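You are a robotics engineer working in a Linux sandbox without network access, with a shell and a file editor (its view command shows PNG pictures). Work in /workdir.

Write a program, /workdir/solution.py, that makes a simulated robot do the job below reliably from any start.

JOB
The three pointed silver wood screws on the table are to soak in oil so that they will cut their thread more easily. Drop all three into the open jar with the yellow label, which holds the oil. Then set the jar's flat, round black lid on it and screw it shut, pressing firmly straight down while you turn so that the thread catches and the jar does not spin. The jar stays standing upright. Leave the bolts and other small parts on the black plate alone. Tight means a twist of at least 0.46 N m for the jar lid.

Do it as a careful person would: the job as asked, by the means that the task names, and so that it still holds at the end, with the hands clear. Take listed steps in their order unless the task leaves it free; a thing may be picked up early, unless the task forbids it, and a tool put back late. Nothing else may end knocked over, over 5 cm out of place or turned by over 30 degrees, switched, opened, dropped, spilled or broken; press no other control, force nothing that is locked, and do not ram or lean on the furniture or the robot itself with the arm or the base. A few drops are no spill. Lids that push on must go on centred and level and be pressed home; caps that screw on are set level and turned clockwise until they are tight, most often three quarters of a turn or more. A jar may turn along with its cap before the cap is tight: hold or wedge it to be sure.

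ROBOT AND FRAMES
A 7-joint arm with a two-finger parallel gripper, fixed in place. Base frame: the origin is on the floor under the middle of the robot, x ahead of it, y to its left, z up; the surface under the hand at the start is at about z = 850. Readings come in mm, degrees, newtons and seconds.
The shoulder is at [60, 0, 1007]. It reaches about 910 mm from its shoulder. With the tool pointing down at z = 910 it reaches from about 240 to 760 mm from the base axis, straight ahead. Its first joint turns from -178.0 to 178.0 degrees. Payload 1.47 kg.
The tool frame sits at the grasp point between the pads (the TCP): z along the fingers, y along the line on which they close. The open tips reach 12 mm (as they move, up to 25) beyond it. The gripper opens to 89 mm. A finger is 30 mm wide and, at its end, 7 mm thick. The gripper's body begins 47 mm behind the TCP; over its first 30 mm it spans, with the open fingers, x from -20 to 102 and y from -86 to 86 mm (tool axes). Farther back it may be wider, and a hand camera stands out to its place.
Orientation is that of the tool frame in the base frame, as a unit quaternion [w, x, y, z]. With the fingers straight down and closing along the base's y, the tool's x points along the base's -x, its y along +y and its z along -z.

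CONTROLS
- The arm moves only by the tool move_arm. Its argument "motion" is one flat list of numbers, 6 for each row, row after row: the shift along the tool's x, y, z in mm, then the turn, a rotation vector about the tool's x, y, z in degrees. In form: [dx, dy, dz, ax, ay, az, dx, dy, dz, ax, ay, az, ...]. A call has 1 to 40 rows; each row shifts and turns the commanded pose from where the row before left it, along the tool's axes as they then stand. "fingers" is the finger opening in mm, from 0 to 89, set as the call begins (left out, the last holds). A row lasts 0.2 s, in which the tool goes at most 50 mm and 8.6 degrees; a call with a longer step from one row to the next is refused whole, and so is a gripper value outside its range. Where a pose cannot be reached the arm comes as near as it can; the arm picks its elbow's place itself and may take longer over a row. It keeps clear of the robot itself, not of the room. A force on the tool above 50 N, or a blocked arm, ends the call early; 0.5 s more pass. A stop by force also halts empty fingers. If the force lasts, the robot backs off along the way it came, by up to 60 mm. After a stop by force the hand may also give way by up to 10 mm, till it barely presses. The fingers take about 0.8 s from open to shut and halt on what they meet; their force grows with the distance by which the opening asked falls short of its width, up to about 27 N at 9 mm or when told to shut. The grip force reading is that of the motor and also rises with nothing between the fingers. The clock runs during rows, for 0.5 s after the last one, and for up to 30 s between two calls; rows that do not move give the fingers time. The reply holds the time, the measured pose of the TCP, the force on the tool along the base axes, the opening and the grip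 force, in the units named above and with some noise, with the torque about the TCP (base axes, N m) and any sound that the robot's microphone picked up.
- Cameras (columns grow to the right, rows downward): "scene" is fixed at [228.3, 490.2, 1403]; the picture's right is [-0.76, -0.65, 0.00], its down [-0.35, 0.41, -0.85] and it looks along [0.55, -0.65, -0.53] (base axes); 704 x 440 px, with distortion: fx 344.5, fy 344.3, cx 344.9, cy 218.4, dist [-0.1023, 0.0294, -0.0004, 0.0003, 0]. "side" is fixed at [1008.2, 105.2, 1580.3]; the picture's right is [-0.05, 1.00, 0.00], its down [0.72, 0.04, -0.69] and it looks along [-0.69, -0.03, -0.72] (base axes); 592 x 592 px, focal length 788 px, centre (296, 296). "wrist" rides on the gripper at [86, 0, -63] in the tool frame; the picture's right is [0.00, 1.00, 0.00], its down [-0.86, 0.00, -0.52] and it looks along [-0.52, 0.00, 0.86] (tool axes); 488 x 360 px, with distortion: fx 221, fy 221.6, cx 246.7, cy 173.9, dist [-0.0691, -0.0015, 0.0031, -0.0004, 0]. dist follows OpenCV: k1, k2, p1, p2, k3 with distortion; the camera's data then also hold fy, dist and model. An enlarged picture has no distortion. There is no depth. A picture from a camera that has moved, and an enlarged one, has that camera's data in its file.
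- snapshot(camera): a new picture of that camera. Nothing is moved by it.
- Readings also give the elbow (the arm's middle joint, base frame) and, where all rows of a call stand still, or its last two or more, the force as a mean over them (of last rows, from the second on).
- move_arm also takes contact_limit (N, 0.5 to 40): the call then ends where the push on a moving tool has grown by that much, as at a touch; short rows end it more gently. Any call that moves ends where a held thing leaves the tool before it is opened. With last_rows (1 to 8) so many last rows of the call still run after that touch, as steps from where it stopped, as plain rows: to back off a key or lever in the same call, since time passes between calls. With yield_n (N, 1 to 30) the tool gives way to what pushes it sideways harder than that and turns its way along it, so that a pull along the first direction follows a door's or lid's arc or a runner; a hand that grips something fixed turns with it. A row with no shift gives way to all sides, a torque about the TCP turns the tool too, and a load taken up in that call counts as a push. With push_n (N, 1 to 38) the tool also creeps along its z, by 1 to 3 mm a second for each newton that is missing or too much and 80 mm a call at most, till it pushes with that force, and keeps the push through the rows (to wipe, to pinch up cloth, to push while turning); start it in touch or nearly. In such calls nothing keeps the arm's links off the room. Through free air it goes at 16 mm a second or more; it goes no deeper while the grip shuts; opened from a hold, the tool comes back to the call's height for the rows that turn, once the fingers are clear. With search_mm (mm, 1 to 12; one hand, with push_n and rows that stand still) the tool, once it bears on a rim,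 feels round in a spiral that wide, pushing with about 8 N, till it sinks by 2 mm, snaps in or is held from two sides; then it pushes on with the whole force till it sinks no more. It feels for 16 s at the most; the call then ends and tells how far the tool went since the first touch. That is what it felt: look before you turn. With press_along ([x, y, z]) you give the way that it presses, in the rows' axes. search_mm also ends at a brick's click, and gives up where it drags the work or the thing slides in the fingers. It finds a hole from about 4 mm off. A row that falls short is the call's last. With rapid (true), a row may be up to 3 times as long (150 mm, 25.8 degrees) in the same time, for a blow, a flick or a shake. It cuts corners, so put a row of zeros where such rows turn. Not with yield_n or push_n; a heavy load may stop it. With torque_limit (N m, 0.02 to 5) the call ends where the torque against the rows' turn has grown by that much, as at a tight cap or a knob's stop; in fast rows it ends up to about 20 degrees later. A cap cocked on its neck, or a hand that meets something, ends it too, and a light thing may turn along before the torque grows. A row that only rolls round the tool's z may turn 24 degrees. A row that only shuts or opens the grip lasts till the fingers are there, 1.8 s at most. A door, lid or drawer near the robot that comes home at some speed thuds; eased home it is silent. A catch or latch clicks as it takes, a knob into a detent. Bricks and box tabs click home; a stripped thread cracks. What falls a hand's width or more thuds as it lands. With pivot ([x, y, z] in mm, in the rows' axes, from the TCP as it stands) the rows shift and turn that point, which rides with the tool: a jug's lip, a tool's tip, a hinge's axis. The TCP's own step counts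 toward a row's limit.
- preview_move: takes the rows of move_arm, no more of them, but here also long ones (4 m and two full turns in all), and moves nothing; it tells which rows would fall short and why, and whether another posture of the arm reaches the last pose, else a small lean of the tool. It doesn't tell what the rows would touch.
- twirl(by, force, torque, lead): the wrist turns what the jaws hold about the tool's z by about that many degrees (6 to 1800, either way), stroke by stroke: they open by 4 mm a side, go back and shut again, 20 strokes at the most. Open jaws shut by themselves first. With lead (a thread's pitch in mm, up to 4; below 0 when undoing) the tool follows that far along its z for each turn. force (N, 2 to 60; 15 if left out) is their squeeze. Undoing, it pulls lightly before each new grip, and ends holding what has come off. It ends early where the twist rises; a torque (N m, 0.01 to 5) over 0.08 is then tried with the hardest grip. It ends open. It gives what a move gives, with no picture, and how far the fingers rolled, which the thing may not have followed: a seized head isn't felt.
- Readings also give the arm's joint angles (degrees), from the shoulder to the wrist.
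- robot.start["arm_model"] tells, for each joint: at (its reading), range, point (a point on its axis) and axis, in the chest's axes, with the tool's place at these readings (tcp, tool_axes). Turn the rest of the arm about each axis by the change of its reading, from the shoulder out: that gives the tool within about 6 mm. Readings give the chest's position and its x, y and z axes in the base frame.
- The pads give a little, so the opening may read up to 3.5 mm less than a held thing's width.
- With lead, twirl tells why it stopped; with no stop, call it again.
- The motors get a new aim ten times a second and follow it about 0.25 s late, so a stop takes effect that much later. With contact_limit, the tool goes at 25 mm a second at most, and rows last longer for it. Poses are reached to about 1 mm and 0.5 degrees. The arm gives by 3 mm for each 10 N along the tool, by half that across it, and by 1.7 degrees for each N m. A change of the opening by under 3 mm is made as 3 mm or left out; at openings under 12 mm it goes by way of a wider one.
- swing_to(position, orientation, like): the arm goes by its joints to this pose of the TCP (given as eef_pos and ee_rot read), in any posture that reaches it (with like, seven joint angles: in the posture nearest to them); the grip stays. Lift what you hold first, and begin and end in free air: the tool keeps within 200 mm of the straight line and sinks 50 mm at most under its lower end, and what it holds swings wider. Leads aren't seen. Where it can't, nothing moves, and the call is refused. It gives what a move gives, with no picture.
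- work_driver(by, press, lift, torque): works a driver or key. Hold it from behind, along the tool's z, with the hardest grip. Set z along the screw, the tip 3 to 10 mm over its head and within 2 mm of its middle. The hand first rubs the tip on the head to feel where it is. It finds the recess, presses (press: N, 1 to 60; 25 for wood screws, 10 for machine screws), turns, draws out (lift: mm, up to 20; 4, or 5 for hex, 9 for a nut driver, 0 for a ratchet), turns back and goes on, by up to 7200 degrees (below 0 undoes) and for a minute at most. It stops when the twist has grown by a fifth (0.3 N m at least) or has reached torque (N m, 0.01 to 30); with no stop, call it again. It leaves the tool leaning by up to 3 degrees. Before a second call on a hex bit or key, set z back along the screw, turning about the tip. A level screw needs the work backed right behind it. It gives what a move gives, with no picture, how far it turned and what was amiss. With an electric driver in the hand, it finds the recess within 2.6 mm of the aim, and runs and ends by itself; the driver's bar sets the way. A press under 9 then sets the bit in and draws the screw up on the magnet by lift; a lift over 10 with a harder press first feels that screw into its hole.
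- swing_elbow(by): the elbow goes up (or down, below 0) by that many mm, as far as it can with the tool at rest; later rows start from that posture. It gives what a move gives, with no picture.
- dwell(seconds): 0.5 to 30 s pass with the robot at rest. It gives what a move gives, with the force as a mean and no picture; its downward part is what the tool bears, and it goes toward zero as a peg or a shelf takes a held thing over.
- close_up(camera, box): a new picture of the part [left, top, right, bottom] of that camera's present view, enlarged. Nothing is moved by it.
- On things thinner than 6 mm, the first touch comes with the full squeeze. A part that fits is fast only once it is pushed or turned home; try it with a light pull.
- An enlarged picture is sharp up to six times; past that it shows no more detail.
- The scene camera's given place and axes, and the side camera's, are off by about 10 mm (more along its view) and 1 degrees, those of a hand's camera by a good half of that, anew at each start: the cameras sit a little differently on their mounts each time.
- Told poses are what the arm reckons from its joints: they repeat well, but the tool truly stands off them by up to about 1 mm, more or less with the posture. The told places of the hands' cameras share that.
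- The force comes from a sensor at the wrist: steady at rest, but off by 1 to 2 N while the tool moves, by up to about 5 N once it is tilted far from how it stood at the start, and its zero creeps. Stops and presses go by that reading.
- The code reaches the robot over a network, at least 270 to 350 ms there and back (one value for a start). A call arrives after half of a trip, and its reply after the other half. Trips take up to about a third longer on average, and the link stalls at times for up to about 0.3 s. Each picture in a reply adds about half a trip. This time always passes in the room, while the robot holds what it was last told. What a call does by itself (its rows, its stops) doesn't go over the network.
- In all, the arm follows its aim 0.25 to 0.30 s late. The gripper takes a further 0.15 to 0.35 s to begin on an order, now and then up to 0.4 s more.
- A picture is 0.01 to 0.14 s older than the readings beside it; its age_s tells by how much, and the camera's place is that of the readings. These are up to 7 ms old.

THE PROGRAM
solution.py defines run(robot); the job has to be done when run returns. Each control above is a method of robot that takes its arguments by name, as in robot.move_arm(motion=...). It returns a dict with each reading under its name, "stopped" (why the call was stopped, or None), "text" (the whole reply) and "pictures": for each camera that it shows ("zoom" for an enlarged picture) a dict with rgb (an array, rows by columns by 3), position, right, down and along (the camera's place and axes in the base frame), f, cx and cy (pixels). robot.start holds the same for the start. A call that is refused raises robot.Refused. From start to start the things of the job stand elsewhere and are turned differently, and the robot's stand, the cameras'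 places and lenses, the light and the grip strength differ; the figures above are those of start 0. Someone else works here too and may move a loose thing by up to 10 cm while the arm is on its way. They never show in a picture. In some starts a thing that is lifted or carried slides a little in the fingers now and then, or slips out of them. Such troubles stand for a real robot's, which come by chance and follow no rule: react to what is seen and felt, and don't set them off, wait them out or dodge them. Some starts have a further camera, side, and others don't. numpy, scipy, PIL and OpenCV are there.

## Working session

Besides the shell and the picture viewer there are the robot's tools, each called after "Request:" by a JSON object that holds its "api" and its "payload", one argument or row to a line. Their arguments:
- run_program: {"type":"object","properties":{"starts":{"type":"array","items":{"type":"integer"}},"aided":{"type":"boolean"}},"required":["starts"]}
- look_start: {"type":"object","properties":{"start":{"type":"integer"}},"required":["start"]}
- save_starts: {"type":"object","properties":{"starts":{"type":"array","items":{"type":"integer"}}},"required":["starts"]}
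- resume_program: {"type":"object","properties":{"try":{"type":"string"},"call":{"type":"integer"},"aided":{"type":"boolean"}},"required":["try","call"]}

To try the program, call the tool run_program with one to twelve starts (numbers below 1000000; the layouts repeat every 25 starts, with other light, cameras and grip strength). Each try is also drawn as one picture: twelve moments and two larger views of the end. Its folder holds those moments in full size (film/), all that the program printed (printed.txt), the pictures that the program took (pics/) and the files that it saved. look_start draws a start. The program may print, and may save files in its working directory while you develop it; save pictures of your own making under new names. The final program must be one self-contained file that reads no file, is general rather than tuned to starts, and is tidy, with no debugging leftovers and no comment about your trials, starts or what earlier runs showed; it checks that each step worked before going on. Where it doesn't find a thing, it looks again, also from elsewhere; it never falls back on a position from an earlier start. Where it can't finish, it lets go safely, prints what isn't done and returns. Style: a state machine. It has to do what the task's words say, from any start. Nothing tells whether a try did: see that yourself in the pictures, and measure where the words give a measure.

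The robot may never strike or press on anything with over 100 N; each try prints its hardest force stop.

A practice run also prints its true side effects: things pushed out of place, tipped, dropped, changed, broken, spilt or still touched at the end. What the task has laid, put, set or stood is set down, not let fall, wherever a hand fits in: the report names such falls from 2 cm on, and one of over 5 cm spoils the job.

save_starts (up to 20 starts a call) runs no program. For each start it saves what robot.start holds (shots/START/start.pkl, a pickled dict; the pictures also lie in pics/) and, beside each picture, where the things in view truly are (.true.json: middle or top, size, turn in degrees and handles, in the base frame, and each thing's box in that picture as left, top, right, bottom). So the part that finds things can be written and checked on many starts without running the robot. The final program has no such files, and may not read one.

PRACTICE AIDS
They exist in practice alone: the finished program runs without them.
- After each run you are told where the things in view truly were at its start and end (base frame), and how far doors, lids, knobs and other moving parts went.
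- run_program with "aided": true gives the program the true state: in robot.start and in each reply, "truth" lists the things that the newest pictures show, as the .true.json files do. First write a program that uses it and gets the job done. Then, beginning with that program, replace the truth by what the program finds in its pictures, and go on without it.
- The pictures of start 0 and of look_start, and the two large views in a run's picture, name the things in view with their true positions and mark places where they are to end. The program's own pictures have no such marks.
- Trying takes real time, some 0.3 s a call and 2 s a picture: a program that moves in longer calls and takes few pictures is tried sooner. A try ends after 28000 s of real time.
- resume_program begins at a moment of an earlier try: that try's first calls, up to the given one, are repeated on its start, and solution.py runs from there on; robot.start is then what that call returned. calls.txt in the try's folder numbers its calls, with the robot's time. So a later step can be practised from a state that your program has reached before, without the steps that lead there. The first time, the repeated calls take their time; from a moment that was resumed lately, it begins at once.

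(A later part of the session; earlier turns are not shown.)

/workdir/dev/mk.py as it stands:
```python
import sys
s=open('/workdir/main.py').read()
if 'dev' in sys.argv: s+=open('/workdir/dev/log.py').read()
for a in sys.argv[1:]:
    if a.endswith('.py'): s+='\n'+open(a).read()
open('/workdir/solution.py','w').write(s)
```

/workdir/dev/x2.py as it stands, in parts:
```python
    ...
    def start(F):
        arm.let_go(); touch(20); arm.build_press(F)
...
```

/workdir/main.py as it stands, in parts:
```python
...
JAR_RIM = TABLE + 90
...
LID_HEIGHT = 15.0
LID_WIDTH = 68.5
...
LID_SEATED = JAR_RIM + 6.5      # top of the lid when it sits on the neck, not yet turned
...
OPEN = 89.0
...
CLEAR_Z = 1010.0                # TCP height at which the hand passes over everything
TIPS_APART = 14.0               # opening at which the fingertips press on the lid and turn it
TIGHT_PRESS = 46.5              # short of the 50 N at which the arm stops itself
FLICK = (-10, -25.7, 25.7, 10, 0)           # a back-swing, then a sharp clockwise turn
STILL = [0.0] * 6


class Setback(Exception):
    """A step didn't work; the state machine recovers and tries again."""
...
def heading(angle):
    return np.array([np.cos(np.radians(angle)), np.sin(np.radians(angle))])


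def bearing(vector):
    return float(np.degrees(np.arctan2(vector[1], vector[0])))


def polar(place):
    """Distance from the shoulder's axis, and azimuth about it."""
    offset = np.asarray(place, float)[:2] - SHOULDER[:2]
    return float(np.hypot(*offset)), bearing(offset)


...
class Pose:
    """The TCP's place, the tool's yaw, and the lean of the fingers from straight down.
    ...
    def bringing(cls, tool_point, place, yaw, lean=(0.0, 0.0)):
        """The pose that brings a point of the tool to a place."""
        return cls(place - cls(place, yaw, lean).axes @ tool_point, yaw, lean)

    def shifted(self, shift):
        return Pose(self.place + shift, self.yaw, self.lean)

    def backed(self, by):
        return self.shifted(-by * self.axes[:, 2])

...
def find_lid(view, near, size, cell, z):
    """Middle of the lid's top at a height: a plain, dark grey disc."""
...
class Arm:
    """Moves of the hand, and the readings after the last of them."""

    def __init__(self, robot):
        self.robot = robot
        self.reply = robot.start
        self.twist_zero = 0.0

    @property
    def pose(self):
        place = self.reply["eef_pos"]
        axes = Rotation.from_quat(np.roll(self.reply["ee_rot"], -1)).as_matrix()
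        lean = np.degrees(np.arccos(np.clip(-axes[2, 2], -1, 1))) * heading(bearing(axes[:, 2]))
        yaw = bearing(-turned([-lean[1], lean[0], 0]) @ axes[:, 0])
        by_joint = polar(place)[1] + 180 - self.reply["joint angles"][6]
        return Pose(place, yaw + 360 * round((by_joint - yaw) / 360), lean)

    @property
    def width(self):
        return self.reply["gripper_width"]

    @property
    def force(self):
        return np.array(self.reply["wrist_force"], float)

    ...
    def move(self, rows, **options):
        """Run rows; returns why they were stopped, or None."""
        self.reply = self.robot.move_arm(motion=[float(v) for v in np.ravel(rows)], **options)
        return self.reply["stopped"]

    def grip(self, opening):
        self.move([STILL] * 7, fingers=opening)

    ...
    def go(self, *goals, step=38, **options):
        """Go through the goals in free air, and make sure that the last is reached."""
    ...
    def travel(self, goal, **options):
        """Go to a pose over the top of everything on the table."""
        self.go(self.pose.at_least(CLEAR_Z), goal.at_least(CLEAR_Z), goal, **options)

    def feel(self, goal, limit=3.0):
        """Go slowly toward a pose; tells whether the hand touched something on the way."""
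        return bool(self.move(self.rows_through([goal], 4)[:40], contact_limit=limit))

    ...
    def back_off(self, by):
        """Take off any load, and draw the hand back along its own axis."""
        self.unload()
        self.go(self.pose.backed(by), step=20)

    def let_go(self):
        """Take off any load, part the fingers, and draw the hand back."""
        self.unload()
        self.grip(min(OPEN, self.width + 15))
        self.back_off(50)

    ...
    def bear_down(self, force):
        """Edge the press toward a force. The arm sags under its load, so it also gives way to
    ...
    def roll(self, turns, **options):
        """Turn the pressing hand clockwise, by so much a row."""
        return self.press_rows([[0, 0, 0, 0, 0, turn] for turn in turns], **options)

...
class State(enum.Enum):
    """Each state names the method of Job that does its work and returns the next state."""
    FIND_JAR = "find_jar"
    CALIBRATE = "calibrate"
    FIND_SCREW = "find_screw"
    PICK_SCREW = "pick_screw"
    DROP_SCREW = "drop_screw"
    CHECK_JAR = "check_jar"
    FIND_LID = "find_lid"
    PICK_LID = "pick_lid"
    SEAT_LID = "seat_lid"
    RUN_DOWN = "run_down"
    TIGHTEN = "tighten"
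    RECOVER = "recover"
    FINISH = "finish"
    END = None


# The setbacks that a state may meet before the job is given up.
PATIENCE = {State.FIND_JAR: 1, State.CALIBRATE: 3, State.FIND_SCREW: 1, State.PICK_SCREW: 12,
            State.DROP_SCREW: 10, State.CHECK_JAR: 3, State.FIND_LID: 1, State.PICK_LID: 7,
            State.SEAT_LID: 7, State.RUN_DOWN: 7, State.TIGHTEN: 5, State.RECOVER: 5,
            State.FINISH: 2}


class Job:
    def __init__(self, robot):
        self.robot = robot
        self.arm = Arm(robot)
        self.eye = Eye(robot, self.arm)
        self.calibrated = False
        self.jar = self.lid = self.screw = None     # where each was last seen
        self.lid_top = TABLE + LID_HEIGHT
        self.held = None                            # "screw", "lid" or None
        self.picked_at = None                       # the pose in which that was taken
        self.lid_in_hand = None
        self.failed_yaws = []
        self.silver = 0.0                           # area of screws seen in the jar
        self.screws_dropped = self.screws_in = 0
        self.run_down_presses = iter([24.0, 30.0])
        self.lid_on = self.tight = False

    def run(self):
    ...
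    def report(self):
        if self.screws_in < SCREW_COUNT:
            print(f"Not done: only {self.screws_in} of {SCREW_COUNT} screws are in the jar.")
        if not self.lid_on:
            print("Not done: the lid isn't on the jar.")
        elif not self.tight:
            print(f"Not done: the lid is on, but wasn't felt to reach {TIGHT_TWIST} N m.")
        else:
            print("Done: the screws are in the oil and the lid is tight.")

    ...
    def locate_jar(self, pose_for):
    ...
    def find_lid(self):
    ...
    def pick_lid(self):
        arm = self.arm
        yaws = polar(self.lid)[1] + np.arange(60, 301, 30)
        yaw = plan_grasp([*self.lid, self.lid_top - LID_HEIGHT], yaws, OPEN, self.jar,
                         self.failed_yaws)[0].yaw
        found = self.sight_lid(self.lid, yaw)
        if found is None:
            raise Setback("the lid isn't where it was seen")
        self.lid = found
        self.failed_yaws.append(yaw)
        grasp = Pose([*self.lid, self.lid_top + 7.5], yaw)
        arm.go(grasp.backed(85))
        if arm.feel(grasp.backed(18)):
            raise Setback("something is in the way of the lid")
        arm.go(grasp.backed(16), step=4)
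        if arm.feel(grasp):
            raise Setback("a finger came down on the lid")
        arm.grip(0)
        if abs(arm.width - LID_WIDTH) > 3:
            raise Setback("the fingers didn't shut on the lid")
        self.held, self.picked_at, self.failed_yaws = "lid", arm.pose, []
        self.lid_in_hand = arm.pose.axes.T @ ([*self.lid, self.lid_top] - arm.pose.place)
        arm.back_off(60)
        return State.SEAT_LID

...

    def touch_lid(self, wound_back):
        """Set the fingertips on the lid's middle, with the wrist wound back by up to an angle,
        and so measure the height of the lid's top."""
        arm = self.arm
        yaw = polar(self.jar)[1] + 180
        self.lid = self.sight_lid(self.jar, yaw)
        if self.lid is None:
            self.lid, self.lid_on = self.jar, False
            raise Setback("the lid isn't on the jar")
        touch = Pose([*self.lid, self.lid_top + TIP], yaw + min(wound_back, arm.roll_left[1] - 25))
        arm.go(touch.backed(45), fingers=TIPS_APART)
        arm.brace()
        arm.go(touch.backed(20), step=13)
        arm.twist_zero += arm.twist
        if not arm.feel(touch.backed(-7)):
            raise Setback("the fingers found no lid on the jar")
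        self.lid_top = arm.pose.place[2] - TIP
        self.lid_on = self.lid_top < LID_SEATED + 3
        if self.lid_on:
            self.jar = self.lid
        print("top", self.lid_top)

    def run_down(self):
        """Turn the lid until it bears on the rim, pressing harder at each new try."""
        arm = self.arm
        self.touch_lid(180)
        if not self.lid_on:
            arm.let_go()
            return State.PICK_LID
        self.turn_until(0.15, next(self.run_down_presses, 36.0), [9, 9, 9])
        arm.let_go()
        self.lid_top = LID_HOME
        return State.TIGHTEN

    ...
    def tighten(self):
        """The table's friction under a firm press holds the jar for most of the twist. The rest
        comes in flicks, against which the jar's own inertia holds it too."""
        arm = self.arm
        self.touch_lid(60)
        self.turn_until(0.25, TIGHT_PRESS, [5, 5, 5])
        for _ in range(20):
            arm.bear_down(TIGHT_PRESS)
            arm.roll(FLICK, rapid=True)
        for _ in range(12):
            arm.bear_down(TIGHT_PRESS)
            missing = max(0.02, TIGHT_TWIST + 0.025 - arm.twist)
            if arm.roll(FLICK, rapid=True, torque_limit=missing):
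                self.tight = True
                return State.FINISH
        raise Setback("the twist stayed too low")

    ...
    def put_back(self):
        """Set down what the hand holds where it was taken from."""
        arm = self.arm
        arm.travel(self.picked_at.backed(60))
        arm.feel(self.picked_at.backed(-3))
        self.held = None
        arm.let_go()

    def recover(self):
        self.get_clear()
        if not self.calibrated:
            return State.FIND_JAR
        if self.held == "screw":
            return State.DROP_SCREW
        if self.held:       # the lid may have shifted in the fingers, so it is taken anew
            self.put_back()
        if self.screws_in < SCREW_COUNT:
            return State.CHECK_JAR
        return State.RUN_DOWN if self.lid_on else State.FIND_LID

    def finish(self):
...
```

```bash
cd /workdir && for f in runs/0[3-9]*/log.txt; do if grep -q "seat_lid/move.*search_mm" $f; then echo $f; grep -B1 "seat_lid/move.*search_mm" $f | sed -e 's/ J \[.*E \[[^]]*\]//' -e 's/stopped in row.*//' -e "s/{.*}//" | cut -c1-220; fi; done; echo; grep -h "seat_lid/feel" runs/05[17]*/log.txt | sed -e 's/ J \[.*E \[[^]]*\]//' -e 's/: the force.*//' -e "s/{.*}//" | cut -c1-200
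```

```text
runs/041_start2/log.txt
114 seat_lid/feel/move  t=226 [612.3, 17.7, 961.7] yaw-178 lean [0.1, -0.1] F [0.3, -0.1, -0.3] T [0.02, 0.04, 0.0] w 67.7 J [-15, 16, 19, 97, -6, 66, 4] 
115 seat_lid/move  t=244 [614.0, 12.7, 953.6] yaw-178 lean [0.7, 0.2] F [2.6, 2.5, 7.8] T [-0.04, 0.01, -0.01] w 67.7 J [-15, 16, 18, 98, -5, 64, 3] the tool went since the first touch: [2.3, -5.1, 0.1]
runs/041_start6/log.txt
100 seat_lid/feel/move  t=195 [717.6, 39.3, 962.4] yaw-177 lean [-0.0, 0.3] F [0.2, 0.3, 0.0] T [-0.05, 0.03, 0.0] w 68.3 J [7, 41, -6, 59, 4, 80, -2] 
101 seat_lid/move  t=213 [723.3, 40.4, 954.1] yaw-176 lean [0.4, 0.6] F [-1.2, 3.4, 7.8] T [-0.06, 0.0, -0.04] w 68.3 J [6, 42, -6, 58, 4, 78, -2] the tool went since the first touch: [5.4, 1.1, 0.0]
runs/047_start0/log.txt
113 seat_lid/feel/move  t=236 [604.2, 193.8, 963.8] yaw-160 lean [-0.0, 0.1] F [0.2, 0.1, 0.6] T [0.01, 0.03, 0.0] w 68.4 J [-125, -27, 136, 89, 19, 71, -12] 
114 seat_lid/move  t=254 [608.8, 198.1, 955.1] yaw-160 lean [0.1, 0.2] F [-2.4, 1.5, 8.6] T [0.0, 0.12, -0.01] w 68.4 J [-123, -29, 133, 88, 22, 71, -13] the tool went since the first touch: [3.6, 4.9, -1.8]
runs/047_start12/log.txt
161 seat_lid/feel/move  t=302 [414.4, 548.0, 962.9] yaw-123 lean [0.1, 0.1] F [0.2, -0.2, 0.8] T [0.04, 0.08, 0.0] w 67.7 J [-95, -48, 129, 60, 35, 84, -15] 
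162 seat_lid/move  t=320 [409.8, 549.6, 954.1] yaw-124 lean [0.5, 0.9] F [-0.1, -0.5, 0.6] T [0.06, 0.05, 0.0] w 67.7 J [-92, -48, 126, 64, 37, 82, -16] the tool went since the first touch: [-4.9, 1.6, -8.6] | 
runs/047_start3/log.txt
119 seat_lid/feel/move  t=230 [620.7, 179.8, 962.1] yaw-162 lean [0.1, 0.2] F [-0.4, -0.4, 0.2] T [0.06, -0.07, -0.01] w 67.7 J [-120, -34, 123, 85, 29, 75, -18] 
120 seat_lid/move  t=248 [624.2, 175.0, 954.0] yaw-162 lean [0.4, 0.2] F [1.7, 1.4, 8.1] T [0.02, 0.0, 0.0] w 67.7 J [-120, -36, 121, 86, 31, 74, -20] the tool went since the first touch: [3.2, -4.8, 0.0]
runs/051_start13/log.txt
119 seat_lid/feel/move  t=208 [707.7, -47.8, 962.7] yaw176 lean [0.1, 0.1] F [-0.2, -0.1, 0.5] T [0.01, -0.02, 0.0] w 68.1 
120 seat_lid/move  t=225 [706.8, -52.8, 953.7] yaw177 lean [0.2, 0.6] F [-0.1, 0.1, 0.9] T [-0.02, 0.1, 0.0] w 68.1 the tool went since the first touch: [-1.4, -5.0, -8.8] | 
runs/057_start10/log.txt
128 seat_lid/feel/move  t=244 [642.5, 110.6, 963.1] yaw-169 lean [0.0, 0.0] F [-1.2, 0.0, 0.0] T [0.0, -0.16, 0.01] w 68.3 
129 seat_lid/move  t=252 [641.9, 107.0, 953.8] yaw-169 lean [-0.6, -0.5] F [-1.2, 0.0, 0.5] T [-0.02, -0.22, 0.0] w 68.3 the tool went since the first touch: [-0.8, -3.3, -9.1] | 
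runs/057_start13/log.txt
119 seat_lid/feel/move  t=211 [707.4, -48.5, 961.6] yaw176 lean [-0.0, -0.1] F [0.4, -0.4, -0.1] T [0.03, 0.04, 0.01] w 68.1 
120 seat_lid/move  t=229 [714.0, -46.6, 953.8] yaw176 lean [0.5, 0.1] F [-0.1, 2.5, 7.9] T [0.04, 0.06, 0.01] w 68.1 the tool went since the first touch: [5.6, 1.4, 0.0]
runs/057_start3/log.txt
104 seat_lid/feel/move  t=202 [620.3, 181.1, 962.4] yaw-162 lean [0.1, 0.0] F [-0.1, 0.2, 1.0] T [-0.01, -0.04, -0.01] w 67.9 
105 seat_lid/move  t=220 [614.2, 182.4, 957.6] yaw-162 lean [1.7, -1.4] F [0.9, -0.2, 8.8] T [0.11, -0.1, -0.03] w 67.9 the tool went since the first touch: [-6.5, 1.1, -5.1]

121 seat_lid/feel/move  t=227 [641.5, 110.6, 954.5] yaw-169 lean [0.3, 0.0] F [-0.8, -0.3, 0.0] T [0.07, -0.16, 0.01] w 68.3 stopped in row 7
108 seat_lid/feel/move  t=199 [677.5, 49.4, 954.0] yaw-175 lean [0.1, 0.1] F [0.4, 0.1, 0.9] T [0.02, -0.04, 0.0] w 68.4 stopped in row 8
119 seat_lid/feel/move  t=208 [707.7, -47.8, 962.7] yaw176 lean [0.1, 0.1] F [-0.2, -0.1, 0.5] T [0.01, -0.02, 0.0] w 68.1 stopped in row 6
121 seat_lid/feel/move  t=235 [625.4, 231.9, 953.8] yaw-158 lean [0.1, 0.1] F [0.4, 0.0, 0.5] T [0.02, 0.04, 0.01] w 68.4 stopped in row 8
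139 seat_lid/feel/move  t=268 [412.4, 550.0, 954.1] yaw-123 lean [-0.1, 0.1] F [0.5, 0.4, 0.1] T [-0.03, 0.06, -0.02] w 67.5 stopped in row 7
120 seat_lid/feel/move  t=220 [626.4, 89.4, 953.7] yaw-171 lean [0.2, -0.2] F [0.6, 0.0, 0.4] T [-0.01, 0.01, 0.02] w 67.7 stopped in row 8
128 seat_lid/feel/move  t=244 [642.5, 110.6, 963.1] yaw-169 lean [0.0, 0.0] F [-1.2, 0.0, 0.0] T [0.0, -0.16, 0.01] w 68.3 stopped in row 6
125 seat_lid/feel/move  t=237 [678.2, 50.0, 954.5] yaw-175 lean [-0.1, -0.0] F [-0.4, -0.2, 0.6] T [0.0, -0.12, -0.01] w 67.7 stopped in row 7
119 seat_lid/feel/move  t=211 [707.4, -48.5, 961.6] yaw176 lean [-0.0, -0.1] F [0.4, -0.4, -0.1] T [0.03, 0.04, 0.01] w 68.1 stopped in row 6
104 seat_lid/feel/move  t=202 [620.3, 181.1, 962.4] yaw-162 lean [0.1, 0.0] F [-0.1, 0.2, 1.0] T [-0.01, -0.04, -0.01] w 67.9 stopped in row 6
121 seat_lid/feel/move  t=223 [627.8, 90.6, 953.4] yaw-171 lean [-0.2, 0.2] F [0.9, 0.2, 0.5] T [-0.03, 0.07, 0.03] w 67.7 stopped in row 8
```

```bash
cd /workdir && python3 - <<'EOF'
s=open('main.py').read()
def rep(a,b):
    global s
    assert s.count(a)==1,(a,s.count(a)); s=s.replace(a,b)
rep("TIGHT_PRESS = 46.5 ","TIGHT_PRESS = 45.0 ")
rep("""STILL = [0.0] * 6
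""","""FLICK_COUNT = 20
STILL = [0.0] * 6
""")
rep('''    @property
    def twist(self):
        """The torque against a clockwise turn of the upright hand."""
        return self.reply["ft_torque"][2] - self.twist_zero
''','''    @property
    def torque(self):
        return self.reply["ft_torque"] - self.torque_zero

    @property
    def twist(self):
        """The torque against a clockwise turn of the upright hand."""
        return self.torque[2]
''')
rep("        self.twist_zero = 0.0\n","        self.torque_zero = np.zeros(3)\n")
rep("        arm.twist_zero += arm.twist\n","        arm.tare()\n")
rep('''    def grip(self, opening):
''','''    def tare(self):
        """Take the torque that is read in free air as zero."""
        self.torque_zero = np.array(self.reply["ft_torque"], float)

    def grip(self, opening):
''')
rep('''    SEAT_LID = "seat_lid"
''','''    SEAT_LID = "seat_lid"
    UNSEAT_LID = "unseat_lid"
''')
a=s.index("PATIENCE = {"); b=s.index("class Job:")
s=s[:a]+'''PATIENCE = {State.FIND_JAR: 1, State.CALIBRATE: 3, State.FIND_SCREW: 1, State.PICK_SCREW: 12,
            State.DROP_SCREW: 10, State.CHECK_JAR: 3, State.FIND_LID: 1, State.PICK_LID: 7,
            State.SEAT_LID: 7, State.UNSEAT_LID: 1, State.RUN_DOWN: 7, State.TIGHTEN: 7,
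            State.RECOVER: 5, State.FINISH: 2}


'''+s[b:]
rep('''        self.lid_on = self.tight = False
''','''        self.flicks = 0
        self.lid_on = self.tight = False
''')
a=s.index("        grasp = Pose([*self.lid, self.lid_top + 7.5], yaw)"); b=s.index("    def touch_lid(")
s=s[:a]+'''        self.picked_at = self.take_lid(yaw)
        self.failed_yaws = []
        return State.SEAT_LID

    def take_lid(self, yaw):
        """Grip the lid by its sides and lift it; returns the pose in which it was gripped."""
        arm = self.arm
        grasp = Pose([*self.lid, self.lid_top + 7.5], yaw)
        arm.go(grasp.backed(85))
        if arm.feel(grasp.backed(18)):
            raise Setback("something is in the way of the lid")
        arm.go(grasp.backed(16), step=4)
        if arm.feel(grasp):
            raise Setback("a finger came down on the lid")
        arm.grip(0)
        if abs(arm.width - LID_WIDTH) > 3:
            raise Setback("the fingers didn't shut on the lid")
        self.held, gripped = "lid", arm.pose
        self.lid_in_hand = gripped.axes.T @ ([*self.lid, self.lid_top] - gripped.place)
        arm.back_off(60)
        return gripped

    def seat_lid(self):
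        """Set the lid on the neck, and let go of it only once it has sunk all the way."""
        def beside(xy):
            azimuth = polar(xy)[1]
            return Pose([*(xy - 65 * heading(azimuth)), CLEAR_Z + 15], azimuth + 180)

        arm = self.arm
        self.locate_jar(beside)
        on_rim = Pose.bringing([self.lid_in_hand[0], 0, self.lid_in_hand[2]],
                               [*self.jar, JAR_RIM + LID_HEIGHT], polar(self.jar)[1] + 180)
        arm.go(on_rim.backed(30), on_rim.backed(14))
        for _ in range(7):
            arm.tare()
            if not arm.feel(on_rim.backed(-14)):
                raise Setback("the lid found no jar under it")
            stopped = arm.move([STILL] * 8, push_n=6)
            sunk = on_rim.place[2] - arm.pose.place[2]
            print("sunk", round(sunk, 1), arm.force, arm.torque.round(2), arm.pose.place[:2])
            if stopped or not -5 < sunk < 13:
                break
            if sunk > 7:
                arm.let_go()
                self.held, self.lid, self.lid_top = None, self.jar, LID_SEATED
                return State.RUN_DOWN
            # The lid's skirt bears on the rim on the side toward which the neck lies.
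            on_rim = on_rim.shifted([*heading(bearing(arm.torque) + 90), 0])
            arm.move([[0, 0, -sunk - 10, 0, 0, 0], STILL])
            arm.go(on_rim.backed(6), step=4)
        raise Setback("the lid didn't slip onto the jar's neck")

    def unseat_lid(self):
        """Take a lid that lies askew off the jar, and set it on the table for a new start."""
        yaw = polar(self.jar)[1] + 180
        self.lid_top = LID_SEATED + 2
        self.arm.travel(Pose([*self.lid, self.lid_top + 105], yaw), fingers=OPEN)
        self.take_lid(yaw)
        self.put_back()
        return State.FIND_LID

'''+s[b:]
rep("""            arm.let_go()
            return State.PICK_LID
""","""            arm.back_off(50)
            return State.UNSEAT_LID
""")
rep("self.lid_on = self.lid_top < LID_SEATED + 3","self.lid_on = self.lid_top < LID_SEATED + 2.5")
rep("""        for _ in range(20):
            arm.bear_down(TIGHT_PRESS)
            arm.roll(FLICK, rapid=True)
""","""        while self.flicks < FLICK_COUNT:
            arm.bear_down(TIGHT_PRESS)
            arm.roll(FLICK, rapid=True)
            self.flicks += 1
""")
rep("""        arm.feel(self.picked_at.backed(-3))
        self.held = None
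""","""        arm.feel(self.picked_at.backed(-3))
        if self.held == "lid":
            self.lid = self.picked_at.place[:2]
        self.held = None
""")
open('main.py','w').write(s)
EOF
cp main.py dev/main_v7.py
cat > dev/x5.py <<'EOF'
def SETUP(job):
    # seat test with deliberate aim errors; then unseat
    arm=job.arm; r=job.robot
    job.jar=np.array([620.,179.]); job.eye.error=np.array([1.75,-1.1,2.06,-0.5,0.11,0.19]); job.calibrated=True
    job.lid=np.array([403.,163.]); job.screws_in=3
    orig=job.locate_jar
    for off in [(0,0),(0,2.5),(-2.5,0),(2,-2),(-3,3)]:
        def loc(p): orig(p); job.jar=job.jar+off
        job.locate_jar=loc; print('OFF',off)
        try:
            job.find_lid(); job.pick_lid(); job.seat_lid()
            job.touch_lid(0); arm.back_off(50)
            print([(t['centre'],t['tilt']) for t in r.snapshot(camera='wrist')['truth'] if 'jar' in t['name']])
            job.unseat_lid()
        except Setback as e:
            print('SETBACK',e); job.recover()
EOF
python3 dev/mk.py dev dev/x5.py; grep -n "pick_lid/sight\|find_lid" runs/057_start3/log.txt | head -4 | cut -c1-80
```

```text
87:87 find_lid/search/travel/go/move {'motion': 9, 'fingers': 89.0} t=173 [519.2
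88:88 find_lid/search/zoom [120, 141, 373, 328] screw [624, 177, 857] y-114 t30 
89:89 find_lid/search/zoom [119, 0, 375, 189] screw [624, 177, 857] y-114 t30 ; 
90:90 find_lid/search/travel/go/move {'motion': 9, 'fingers': 89.0} t=177 [456.6
```

Request:
{"api": "resume_program", "payload": {
  "try": "057_start3",
  "call": 86,
  "aided": true
}}

```text
start 3: the program ran to its end; ended at 461 s after 157 calls; force stops 0; side effects: none; picture: runs/058_start3/film.png
truly, at the start (base frame, mm): wood screw middle [344.0, 98.0, 854.0], turned -152.0 degrees; ink jar middle [620.0, 179.0, 895.0], turned 118.0 degrees; wood screw middle [715.0, 152.0, 854.0], turned -89.0 degrees; wood screw middle [486.0, 90.0, 854.0], turned -162.0 degrees; jar lid middle [403.0, 163.0, 857.0], turned -45.0 degrees
truly, at the end (base frame, mm): wood screw middle [624.0, 188.0, 857.0], turned -122.0 degrees; ink jar middle [616.0, 191.0, 895.0], turned 115.0 degrees; wood screw middle [611.0, 198.0, 861.0], turned -163.0 degrees; wood screw middle [635.0, 188.0, 857.0], turned 61.0 degrees; jar lid middle [616.0, 191.0, 939.0], turned -57.0 degrees; cloth tape roll middle [792.0, 205.0, 874.0], turned -45.0 degrees; short tape strip middle [513.0, 330.0, 855.0], its own corners [[468.0, 363.0, 851.0], [541.0, 283.0, 866.0], [559.0, 298.0, 863.0], [485.0, 379.0, 852.0]], 100% lying open; cardboard spacer middle [762.0, 72.0, 852.0], turned -37.0 degrees; short tape strip middle [543.0, 360.0, 852.0], its own corners [[491.0, 382.0, 852.0], [580.0, 319.0, 860.0], [594.0, 338.0, 857.0], [505.0, 402.0, 852.0]], 100% lying open; cardboard spacer middle [723.0, -15.0, 852.0], turned -51.0 degrees; cardboard spacer middle [804.0, 34.0, 852.0], turned -20.0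 degrees; release paper middle [460.0, 368.0, 859.0], its own corners [[289.0, 411.0, 863.0], [513.0, 208.0, 893.0], [631.0, 326.0, 862.0], [407.0, 530.0, 887.0]], 100% lying open; long tape strip middle [426.0, 335.0, 857.0], its own corners [[308.0, 412.0, 860.0], [511.0, 227.0, 883.0], [544.0, 260.0, 874.0], [341.0, 447.0, 864.0]], 100% lying open; ink spatula middle [626.0, 456.0, 857.0], turned 127.0 degrees; cardboard spacer middle [766.0, -51.0, 852.0], turned -33.0 degrees; short tape strip middle [415.0, 422.0, 854.0], its own corners [[365.0, 446.0, 861.0], [451.0, 379.0, 852.0], [466.0, 398.0, 851.0], [380.0, 464.0, 865.0]], 100% lying open
OFF (0, 0)
sunk 8.9 [-1.9 -0.6  5.2] [ 0.09  0.13 -0.01] [620.7 179.4]
top 946.7
[([620.0, 179.0, 895.0], 0), ([620.0, 179.0, 939.0], 0)]
OFF (0, 2.5)
sunk 0.3 [-1.7  0.3  6.7] [-0.15 -0.14 -0.01] [620.7 184. ]
sunk 0.4 [ 0.3 -0.4  5.1] [-0.11 -0.05  0.01] [621.6 182.8]
sunk 0.4 [-0.6  0.   6.7] [-0.29  0.15 -0.01] [621.2 182.9]
sunk 0.3 [-1.1  0.4  5.4] [-0.21  0.05 -0.02] [620.9 181.1]
sunk 8.5 [-2.5 -0.3  6.7] [ 0.  -0.1  0. ] [620.  180.5]
top 946.7
[([620.0, 181.0, 895.0], 0), ([620.0, 181.0, 939.0], 0)]
OFF (-2.5, 0)
sunk 0.4 [ 0.  -0.7  5.3] [-0.11  0.    0.  ] [616.9 181.5]
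sunk 0.2 [-2.  -0.7  7. ] [ 0.13 -0.05  0.03] [617.  180.3]
sunk 0.8 [-1.1 -0.9  5.6] [ 0.06 -0.14  0.01] [617.7 181.5]
sunk 0.4 [-1.4 -0.3  5.6] [-0.12 -0.01 -0.02] [618.5 182. ]
sunk 8.7 [0.3 0.7 5.2] [ 0.09  0.12 -0.02] [619.  181.9]
top 946.6
[([619.0, 182.0, 895.0], 0), ([619.0, 182.0, 939.0], 0)]
SETBACK stopped in row 4: the held thing left the tool; the commanded pose is now the measured one
OFF (2, -2)
SETBACK no grasp is both in reach and clear of the jar
OFF (-3, 3)
SETBACK no grasp is both in reach and clear of the jar
```

```bash
cd /workdir && grep -n "held thing" runs/058_start3/log.txt | cut -c1-60; n=$(grep -n "held thing" runs/058_start3/log.txt | head -1 | cut -d: -f1); sed -n "$((n-12)),$((n+22))p" runs/058_start3/log.txt | sed -e 's/screw \[[^]]*\] y-\?[0-9]* t[0-9]* ;\? \?//g' -e 's/ J \[.*E \[[^]]*\]//' -e 's/ lean \[[^]]*\]//' -e 's/ T \[[^]]*\]//' -e 's/; the commanded.*//' -e 's/: the force on the tool changed.*//' | cut -c1-200
```

```text
146:149 SETUP/unseat_lid/take_lid/back_off/go/move {'motion'
136 SETUP/touch_lid/sight_lid/travel/go/move {'motion': 4, 'fingers': 89.0} t=422 [617.2, 181.3, 1051.1] yaw-162 F [-0.5, -0.6, 0.8] w 88.8 
137 SETUP/touch_lid/sight_lid/zoom [144, 83, 346, 232] jar [619, 182, 895] y118 t0 ; lid [619, 182, 939] y-55 t0
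138 SETUP/touch_lid/go/move {'motion': 1, 'fingers': 14.0} t=424 [618.7, 183.3, 1016.2] yaw-162 F [-0.4, -0.3, 0.9] w 15.1 
139 SETUP/touch_lid/go/move {'motion': 2} t=426 [618.1, 182.3, 991.7] yaw-162 F [-0.4, -0.8, 0.7] w 13.7 
140 SETUP/touch_lid/feel/move {'motion': 7, 'contact_limit': 3.0} t=428 [618.9, 183.5, 971.6] yaw-162 F [-0.5, -0.1, 1.5] w 13.7 stopped in row 7
141 SETUP/back_off/go/move {'motion': 3} t=430 [618.8, 183.5, 1022.0] yaw-162 F [-0.8, -0.7, 0.6] w 13.7 
143 SETUP/unseat_lid/travel/go/move {'motion': 3, 'fingers': 89.0} t=432 [618.1, 182.4, 1053.2] yaw-162 F [-0.4, -0.3, 0.7] w 88.8 
144 SETUP/unseat_lid/take_lid/go/move {'motion': 1} t=434 [618.4, 182.6, 1040.8] yaw-162 F [-0.5, -0.8, 1.2] w 88.8 
145 SETUP/unseat_lid/take_lid/feel/move {'motion': 17, 'contact_limit': 3.0} t=438 [618.7, 183.7, 974.6] yaw-162 F [-0.5, -0.6, 0.6] w 88.8 
146 SETUP/unseat_lid/take_lid/go/move {'motion': 1} t=439 [618.2, 182.7, 972.2] yaw-162 F [-0.3, -0.6, 1.2] w 88.8 
147 SETUP/unseat_lid/take_lid/feel/move {'motion': 5, 'contact_limit': 3.0} t=441 [618.3, 182.7, 956.0] yaw-162 F [-0.7, -0.8, 1.0] w 88.8 
148 SETUP/unseat_lid/take_lid/grip/move {'motion': 7, 'fingers': 0} t=444 [618.4, 182.5, 956.1] yaw-162 F [-0.6, -0.7, 1.1] w 67.9 
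149 SETUP/unseat_lid/take_lid/back_off/go/move {'motion': 4} t=446 [618.2, 181.9, 1015.7] yaw-162 F [-0.4, -0.9, 1.1] w 51.1 stopped in row 4: the held thing left the tool
150 SETUP/recover/get_clear/grip/move {'motion': 7, 'fingers': 0} t=448 [618.5, 182.2, 1016.1] yaw-162 F [-0.6, -0.6, 1.1] w 0.0 
151 SETUP/find_lid/sight_lid/travel/go/move {'motion': 3, 'fingers': 89.0} t=451 [618.2, 181.9, 1051.8] yaw-162 F [-0.8, -0.4, 0.9] w 88.8 
152 SETUP/find_lid/sight_lid/zoom [144, 81, 346, 230] jar [616, 191, 895] y115 t0 ; lid [616, 191, 939] y-57 t0
153 SETUP/recover/get_clear/grip/move {'motion': 7, 'fingers': 89.0} t=455 [618.1, 182.1, 1051.6] yaw-162 F [-0.6, -0.1, 0.8] w 88.8 
154 SETUP/find_lid/sight_lid/travel/go/move {'motion': 3, 'fingers': 89.0} t=456 [618.6, 182.7, 1051.4] yaw-162 F [-0.1, -0.1, 0.7] w 88.8 
155 SETUP/find_lid/sight_lid/zoom [144, 83, 345, 232] jar [616, 191, 895] y115 t0 ; lid [616, 191, 939] y-57 t0
156 SETUP/recover/get_clear/grip/move {'motion': 7, 'fingers': 89.0} t=460 [618.7, 182.8, 1051.4] yaw-162 F [-0.2, -0.3, 0.9] w 88.8 
```

```bash
cd /workdir && python3 - <<'EOF'
s=open('main.py').read()
def rep(a,b):
    global s
    assert s.count(a)==1,(a,s.count(a)); s=s.replace(a,b)
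rep("""        self.picked_at = self.take_lid(yaw)
        self.failed_yaws = []
        return State.SEAT_LID

    def take_lid(self, yaw):
        \"\"\"Grip the lid by its sides and lift it; returns the pose in which it was gripped.\"\"\"
""","""        self.grip_lid(yaw)
        self.picked_at, self.failed_yaws = arm.pose, []
        self.lid_in_hand = arm.pose.axes.T @ ([*self.lid, self.lid_top] - arm.pose.place)
        arm.back_off(60)
        return State.SEAT_LID

    def grip_lid(self, yaw):
""")
rep("""        self.held, gripped = "lid", arm.pose
        self.lid_in_hand = gripped.axes.T @ ([*self.lid, self.lid_top] - gripped.place)
        arm.back_off(60)
        return gripped
""","""        self.held = "lid"
""")
rep("        for _ in range(7):\n            arm.tare()","        for _ in range(9):\n            arm.tare()")
rep("on_rim.shifted([*heading(bearing(arm.torque) + 90), 0])","on_rim.shifted([*(1.2 * heading(bearing(arm.torque) + 90)), 0])")
a=s.index("        yaw = polar(self.jar)[1] + 180\n        self.lid_top = LID_SEATED + 2"); b=s.index("    def touch_lid(")
s=s[:a]+'''        arm, yaw = self.arm, polar(self.jar)[1] + 180
        self.lid_top, self.lid_askew = LID_SEATED + 2, False
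        arm.travel(Pose([*self.lid, self.lid_top + 105], yaw), fingers=OPEN)
        unladen = arm.force[2]
        self.grip_lid(yaw)
        gripped = arm.pose
        arm.back_off(12)
        if arm.force[2] < unladen - 2:
            arm.feel(gripped)
            self.held = None
            raise Setback("the jar comes up with the lid")
        self.put_back()
        return State.FIND_LID

'''+s[b:]
rep("""        self.lid_on = self.lid_top < LID_SEATED + 2.5
        if self.lid_on:
            self.jar = self.lid
        print("top", self.lid_top)
""","""        print("top", self.lid_top)
        self.lid_askew = self.lid_top > LID_SEATED + 2.5
        self.lid_on = not self.lid_askew
        if self.lid_askew:
            arm.back_off(30)
            raise Setback("the lid lies askew on the jar")
        self.jar = self.lid
""")
rep("""        if not self.lid_on:
            arm.back_off(50)
            return State.UNSEAT_LID
""","")
rep("self.lid_on = self.tight = False","self.lid_on = self.lid_askew = self.tight = False")
rep("""        return State.RUN_DOWN if self.lid_on else State.FIND_LID
""","""        if self.lid_askew:
            return State.UNSEAT_LID
        return State.RUN_DOWN if self.lid_on else State.FIND_LID
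""")
open('main.py','w').write(s)
EOF
cp main.py dev/main_v7.py; python3 dev/mk.py dev; python3 -c "import ast;ast.parse(open('solution.py').read())"
```

```text
(no output)
```

Request:
{"api": "run_program", "payload": {
  "starts": [8,13,11,3],
  "aided": true
}}

```text
start 8: the program ran to its end; ended at 506 s after 279 calls; force stops 1, the hardest at 52 N; side effects: none; picture: runs/059_start8/film.png
truly, at the start (base frame, mm): wood screw middle [442.0, -51.0, 854.0], turned 69.0 degrees; ink jar middle [627.0, 90.0, 895.0], turned 68.0 degrees; wood screw middle [719.0, -189.0, 854.0], turned -45.0 degrees; wood screw middle [489.0, -255.0, 854.0], turned -125.0 degrees; jar lid middle [438.0, 57.0, 857.0], turned -45.0 degrees; long tape strip middle [462.0, 229.0, 857.0], its own corners [[343.0, 306.0, 860.0], [546.0, 121.0, 883.0], [580.0, 154.0, 874.0], [376.0, 341.0, 864.0]], 100% lying open
truly, at the end (base frame, mm): wood screw middle [622.0, 111.0, 857.0], turned 30.0 degrees; ink jar middle [629.0, 96.0, 895.0], turned 33.0 degrees; wood screw middle [637.0, 88.0, 857.0], turned 31.0 degrees; wood screw middle [651.0, 88.0, 860.0], turned -106.0 degrees; jar lid middle [629.0, 96.0, 936.0], turned 24.0 degrees; short tape strip middle [549.0, 224.0, 855.0], its own corners [[503.0, 257.0, 851.0], [576.0, 177.0, 866.0], [594.0, 192.0, 863.0], [521.0, 273.0, 852.0]], 100% lying open; short tape strip middle [578.0, 254.0, 852.0], its own corners [[527.0, 276.0, 852.0], [616.0, 213.0, 860.0], [630.0, 232.0, 857.0], [541.0, 296.0, 852.0]], 100% lying open; cloth tape roll middle [827.0, 99.0, 874.0], turned -45.0 degrees; release paper middle [495.0, 262.0, 859.0], its own corners [[324.0, 305.0, 863.0], [548.0, 102.0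, 893.0], [666.0, 220.0, 862.0], [442.0, 424.0, 887.0]], 100% lying open; long tape strip middle [462.0, 229.0, 857.0], its own corners [[343.0, 306.0, 860.0], [546.0, 121.0, 883.0], [580.0, 154.0, 874.0], [376.0, 341.0, 864.0]], 100% lying open; cardboard spacer middle [798.0, -34.0, 852.0], turned -37.0 degrees; ink spatula middle [661.0, 350.0, 857.0], turned 127.0 degrees; cardboard spacer middle [758.0, -121.0, 852.0], turned -51.0 degrees; cardboard spacer middle [839.0, -72.0, 852.0], turned -20.0 degrees; short tape strip middle [451.0, 316.0, 854.0], its own corners [[400.0, 340.0, 861.0], [486.0, 273.0, 852.0], [501.0, 292.0, 851.0], [415.0, 358.0, 865.0]], 100% lying open; short tape strip middle [480.0, 345.0, 856.0], its own corners [[435.0, 376.0, 868.0], [509.0, 298.0, 851.0], [526.0, 314.0, 851.0], [453.0, 392.0, 871.0]], 100% lying open
misfit 0.20888206720875666 [-1.24  4.63 -4.32  0.16  0.24  0.2 ]
silver 282.75
PICK_SCREW: stopped in row 6: the held thing left the tool; the commanded pose is now the measured one
silver 287.75
silver 580.75
silver 675.25
sunk 8.7 [-2.1 -0.4  5.7] [0.   0.16 0.  ] [627.   89.2]
top 946.7
top 944.0
TIGHTEN: stopped in row 3: the force on the tool passed its limit at 52 N (the readings are from after the stop); the commanded pose is now the measured one
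top 944.0
top 943.9
Done: the screws are in the oil and the lid is tight.

start 13: the program ran to its end; ended at 597 s after 341 calls; force stops 1, the hardest at 50 N; side effects: none; picture: runs/059_start13/film.png
truly, at the start (base frame, mm): wood screw middle [472.0, -114.0, 854.0], turned -56.0 degrees; ink jar middle [707.0, -49.0, 895.0], turned -1.0 degrees; wood screw middle [694.0, 164.0, 854.0], turned -54.0 degrees; wood screw middle [513.0, -103.0, 854.0], turned 151.0 degrees; jar lid middle [474.0, 92.0, 857.0], turned -45.0 degrees; long tape strip middle [497.0, 265.0, 857.0], its own corners [[379.0, 341.0, 860.0], [582.0, 156.0, 883.0], [615.0, 190.0, 874.0], [412.0, 376.0, 864.0]], 100% lying open
truly, at the end (base frame, mm): wood screw middle [716.0, -42.0, 857.0], turned 43.0 degrees; ink jar middle [711.0, -43.0, 895.0], turned -17.0 degrees; wood screw middle [700.0, -33.0, 857.0], turned 47.0 degrees; wood screw middle [716.0, -30.0, 857.0], turned -142.0 degrees; jar lid middle [711.0, -43.0, 936.0], turned 29.0 degrees; cardboard spacer middle [793.0, -86.0, 852.0], turned -51.0 degrees; cardboard spacer middle [833.0, 2.0, 852.0], turned -37.0 degrees; cardboard spacer middle [837.0, -122.0, 852.0], turned -33.0 degrees; cardboard spacer middle [875.0, -37.0, 852.0], turned -20.0 degrees; cloth tape roll middle [863.0, 135.0, 874.0], turned -45.0 degrees; short tape strip middle [584.0, 260.0, 855.0], its own corners [[538.0, 292.0, 851.0], [612.0, 212.0, 866.0], [629.0, 228.0, 863.0], [556.0, 308.0, 852.0]], 100% lying open; short tape strip middle [614.0, 289.0, 852.0], its own corners [[562.0, 312.0, 852.0], [651.0, 248.0, 860.0], [665.0, 267.0, 857.0], [576.0, 331.0, 852.0]], 100% lying open; long tape strip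 middle [497.0, 265.0, 857.0], its own corners [[379.0, 341.0, 860.0], [582.0, 156.0, 883.0], [615.0, 190.0, 874.0], [412.0, 376.0, 864.0]], 100% lying open; release paper middle [530.0, 298.0, 859.0], its own corners [[360.0, 340.0, 863.0], [584.0, 137.0, 893.0], [701.0, 255.0, 862.0], [478.0, 459.0, 887.0]], 100% lying open
misfit 0.13234977886992638 [ 1.65 -1.72  6.63  0.22  0.08  0.35]
silver 305.0
silver 641.5
silver 820.25
sunk -0.2 [-1.5  0.1  6. ] [-0.19  0.07 -0.06] [708.2 -48. ]
sunk 3.4 [-0.3 -0.1  4.2] [ 0.09 -0.11  0.  ] [709.  -49.1]
sunk 0.5 [1.  0.  4.7] [-0.07  0.06  0.01] [708.8 -48.1]
sunk 6.3 [ 1.1 -0.8  2.8] [-0.07  0.06  0.02] [707.7 -49. ]
sunk 6.1 [0.6 0.1 4.7] [-0.09  0.09 -0.01] [707.6 -50.6]
sunk 6.7 [ 0.7 -0.2  5.2] [-0.07  0.17  0.  ] [707.1 -50.3]
sunk 1.0 [-1.2  0.6  5.7] [0.21 0.03 0.05] [705.5 -50.7]
sunk 3.3 [1.2 0.3 5. ] [ 0.14 -0.08  0.  ] [705.7 -49.8]
sunk 5.2 [ 0.2 -0.5  6.6] [-0.07 -0.02 -0.01] [705.8 -49.2]
SEAT_LID: the lid didn't slip onto the jar's neck
sunk 0.3 [-0.7  0.2  6.3] [-0.14  0.13 -0.03] [707.1 -47.6]
sunk 1.3 [-0.4 -0.5  5.1] [-0.02 -0.11  0.  ] [706.2 -48.7]
sunk 8.6 [ 1.3 -0.5  5.7] [0.02 0.08 0.  ] [707.2 -49.8]
top 946.9
RUN_DOWN: stopped in row 1: the held thing left the tool; the commanded pose is now the measured one
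top 944.8
top 943.9
TIGHTEN: stopped in row 4: the force on the tool passed its limit at 50 N (the readings are from after the stop); the commanded pose is now the measured one
top 944.0
top 944.0
Done: the screws are in the oil and the lid is tight.

start 11: the program ran to its end; ended at 383 s after 215 calls; force stops 0; side effects: none; picture: runs/059_start11/film.png
truly, at the start (base frame, mm): wood screw middle [635.0, -116.0, 854.0], turned -72.0 degrees; ink jar middle [680.0, 49.0, 895.0], turned -2.0 degrees; wood screw middle [679.0, -167.0, 854.0], turned -74.0 degrees; wood screw middle [450.0, -110.0, 854.0], turned -170.0 degrees; long tape strip middle [462.0, 300.0, 857.0], its own corners [[343.0, 377.0, 860.0], [546.0, 192.0, 883.0], [580.0, 225.0, 874.0], [376.0, 411.0, 864.0]], 100% lying open; jar lid middle [438.0, 127.0, 857.0], turned -45.0 degrees; release paper middle [495.0, 333.0, 859.0], its own corners [[324.0, 375.0, 863.0], [548.0, 172.0, 893.0], [666.0, 291.0, 862.0], [442.0, 494.0, 887.0]], 100% lying open; short tape strip middle [451.0, 387.0, 854.0], its own corners [[400.0, 411.0, 861.0], [486.0, 344.0, 852.0], [501.0, 363.0, 851.0], [415.0, 429.0, 865.0]], 100% lying open; short tape strip middle [549.0, 295.0, 855.0], its own corners [[503.0, 327.0, 851.0], [576.0, 248.0, 866.0], [594.0, 263.0, 863.0], [521.0, 343.0, 852.0]], 100% lying open; short tape strip middle [480.0, 416.0, 856.0], its own corners [[435.0, 447.0, 868.0], [509.0, 368.0, 851.0], [526.0, 385.0, 851.0], [453.0, 462.0, 871.0]], 100% lying open; short tape strip middle [578.0, 325.0, 852.0], its own corners [[527.0, 347.0, 852.0], [615.0, 283.0, 860.0], [630.0, 302.0, 857.0], [541.0, 366.0, 852.0]], 100% lying open
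truly, at the end (base frame, mm): wood screw middle [687.0, 38.0, 857.0], turned 23.0 degrees; ink jar middle [680.0, 53.0, 895.0], turned -41.0 degrees; wood screw middle [677.0, 64.0, 857.0], turned 4.0 degrees; wood screw middle [673.0, 76.0, 857.0], turned -169.0 degrees; jar lid middle [680.0, 53.0, 936.0], turned 7.0 degrees; cardboard spacer middle [798.0, 37.0, 852.0], turned -37.0 degrees; cardboard spacer middle [758.0, -51.0, 852.0], turned -51.0 degrees; cloth tape roll middle [827.0, 170.0, 874.0], turned -45.0 degrees; cardboard spacer middle [839.0, -2.0, 852.0], turned -20.0 degrees; cardboard spacer middle [801.0, -87.0, 852.0], turned -33.0 degrees; short tape strip middle [549.0, 295.0, 855.0], its own corners [[503.0, 327.0, 851.0], [576.0, 248.0, 866.0], [594.0, 263.0, 863.0], [521.0, 343.0, 852.0]], 100% lying open; short tape strip middle [578.0, 325.0, 852.0], its own corners [[527.0, 347.0, 852.0], [615.0, 283.0, 860.0], [630.0, 302.0, 857.0], [541.0, 366.0, 852.0]], 100% lying open; long tape strip middle [462.0, 300.0, 857.0], its own corners [[343.0, 377.0, 860.0], [546.0, 192.0, 883.0], [580.0, 225.0, 874.0], [376.0, 411.0, 864.0]], 100% lying open; release paper middle [495.0, 333.0, 859.0], its own corners [[324.0, 375.0, 863.0], [548.0, 172.0, 893.0], [666.0, 291.0, 862.0], [442.0, 494.0, 887.0]], 100% lying open; battery charger middle [994.0, 220.0, 879.0], turned -59.0 degrees; ink spatula middle [661.0, 421.0, 857.0], turned 127.0 degrees
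misfit 0.45220103168483056 [ 1.27 -1.45 -8.2   0.36  0.16 -0.9 ]
silver 233.5
silver 511.0
silver 782.75
sunk 7.8 [-2.1 -0.4  6.1] [-0.01  0.09  0.  ] [678.9  49.6]
top 947.4
top 944.8
Done: the screws are in the oil and the lid is tight.

start 3: the program ran to its end; ended at 443 s after 240 calls; force stops 0; side effects: none; picture: runs/059_start3/film.png
truly, at the start (base frame, mm): wood screw middle [344.0, 98.0, 854.0], turned -152.0 degrees; ink jar middle [620.0, 179.0, 895.0], turned 118.0 degrees; wood screw middle [715.0, 152.0, 854.0], turned -89.0 degrees; wood screw middle [486.0, 90.0, 854.0], turned -162.0 degrees; jar lid middle [403.0, 163.0, 857.0], turned -45.0 degrees
truly, at the end (base frame, mm): wood screw middle [635.0, 191.0, 881.0], turned -161.0 degrees; ink jar middle [618.0, 177.0, 895.0], turned 98.0 degrees; wood screw middle [620.0, 182.0, 862.0], turned -99.0 degrees; wood screw middle [627.0, 169.0, 857.0], turned 137.0 degrees; jar lid middle [618.0, 177.0, 936.0], turned 32.0 degrees; cloth tape roll middle [792.0, 205.0, 874.0], turned -45.0 degrees; cardboard spacer middle [762.0, 72.0, 852.0], turned -37.0 degrees; short tape strip middle [513.0, 330.0, 855.0], its own corners [[468.0, 363.0, 851.0], [541.0, 283.0, 866.0], [559.0, 298.0, 863.0], [485.0, 379.0, 852.0]], 100% lying open; short tape strip middle [543.0, 360.0, 852.0], its own corners [[491.0, 382.0, 852.0], [580.0, 319.0, 860.0], [594.0, 338.0, 857.0], [505.0, 402.0, 852.0]], 100% lying open; cardboard spacer middle [723.0, -15.0, 852.0], turned -51.0 degrees; cardboard spacer middle [804.0, 34.0, 852.0], turned -20.0 degrees; release paper middle [460.0, 368.0, 859.0], its own corners [[289.0, 411.0, 863.0], [513.0, 208.0, 893.0], [631.0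, 326.0, 862.0], [407.0, 530.0, 887.0]], 100% lying open; long tape strip middle [426.0, 335.0, 857.0], its own corners [[308.0, 412.0, 860.0], [511.0, 227.0, 883.0], [544.0, 260.0, 874.0], [341.0, 447.0, 864.0]], 100% lying open; ink spatula middle [626.0, 456.0, 857.0], turned 127.0 degrees; cardboard spacer middle [766.0, -51.0, 852.0], turned -33.0 degrees; short tape strip middle [415.0, 422.0, 854.0], its own corners [[365.0, 446.0, 861.0], [451.0, 379.0, 852.0], [466.0, 398.0, 851.0], [380.0, 464.0, 865.0]], 100% lying open
misfit 0.2799196267361483 [ 1.86 -1.1   2.02 -0.49  0.08  0.18]
silver 176.25
PICK_SCREW: stopped in row 6: the held thing left the tool; the commanded pose is now the measured one
silver 175.5
PICK_SCREW: the fingers didn't shut on a screw
silver 183.5
silver 322.25
silver 531.75
sunk 8.6 [-2.3 -0.9  5.2] [0.03 0.01 0.  ] [619.4 180.4]
top 946.6
top 943.8
Done: the screws are in the oil and the lid is tight.
```

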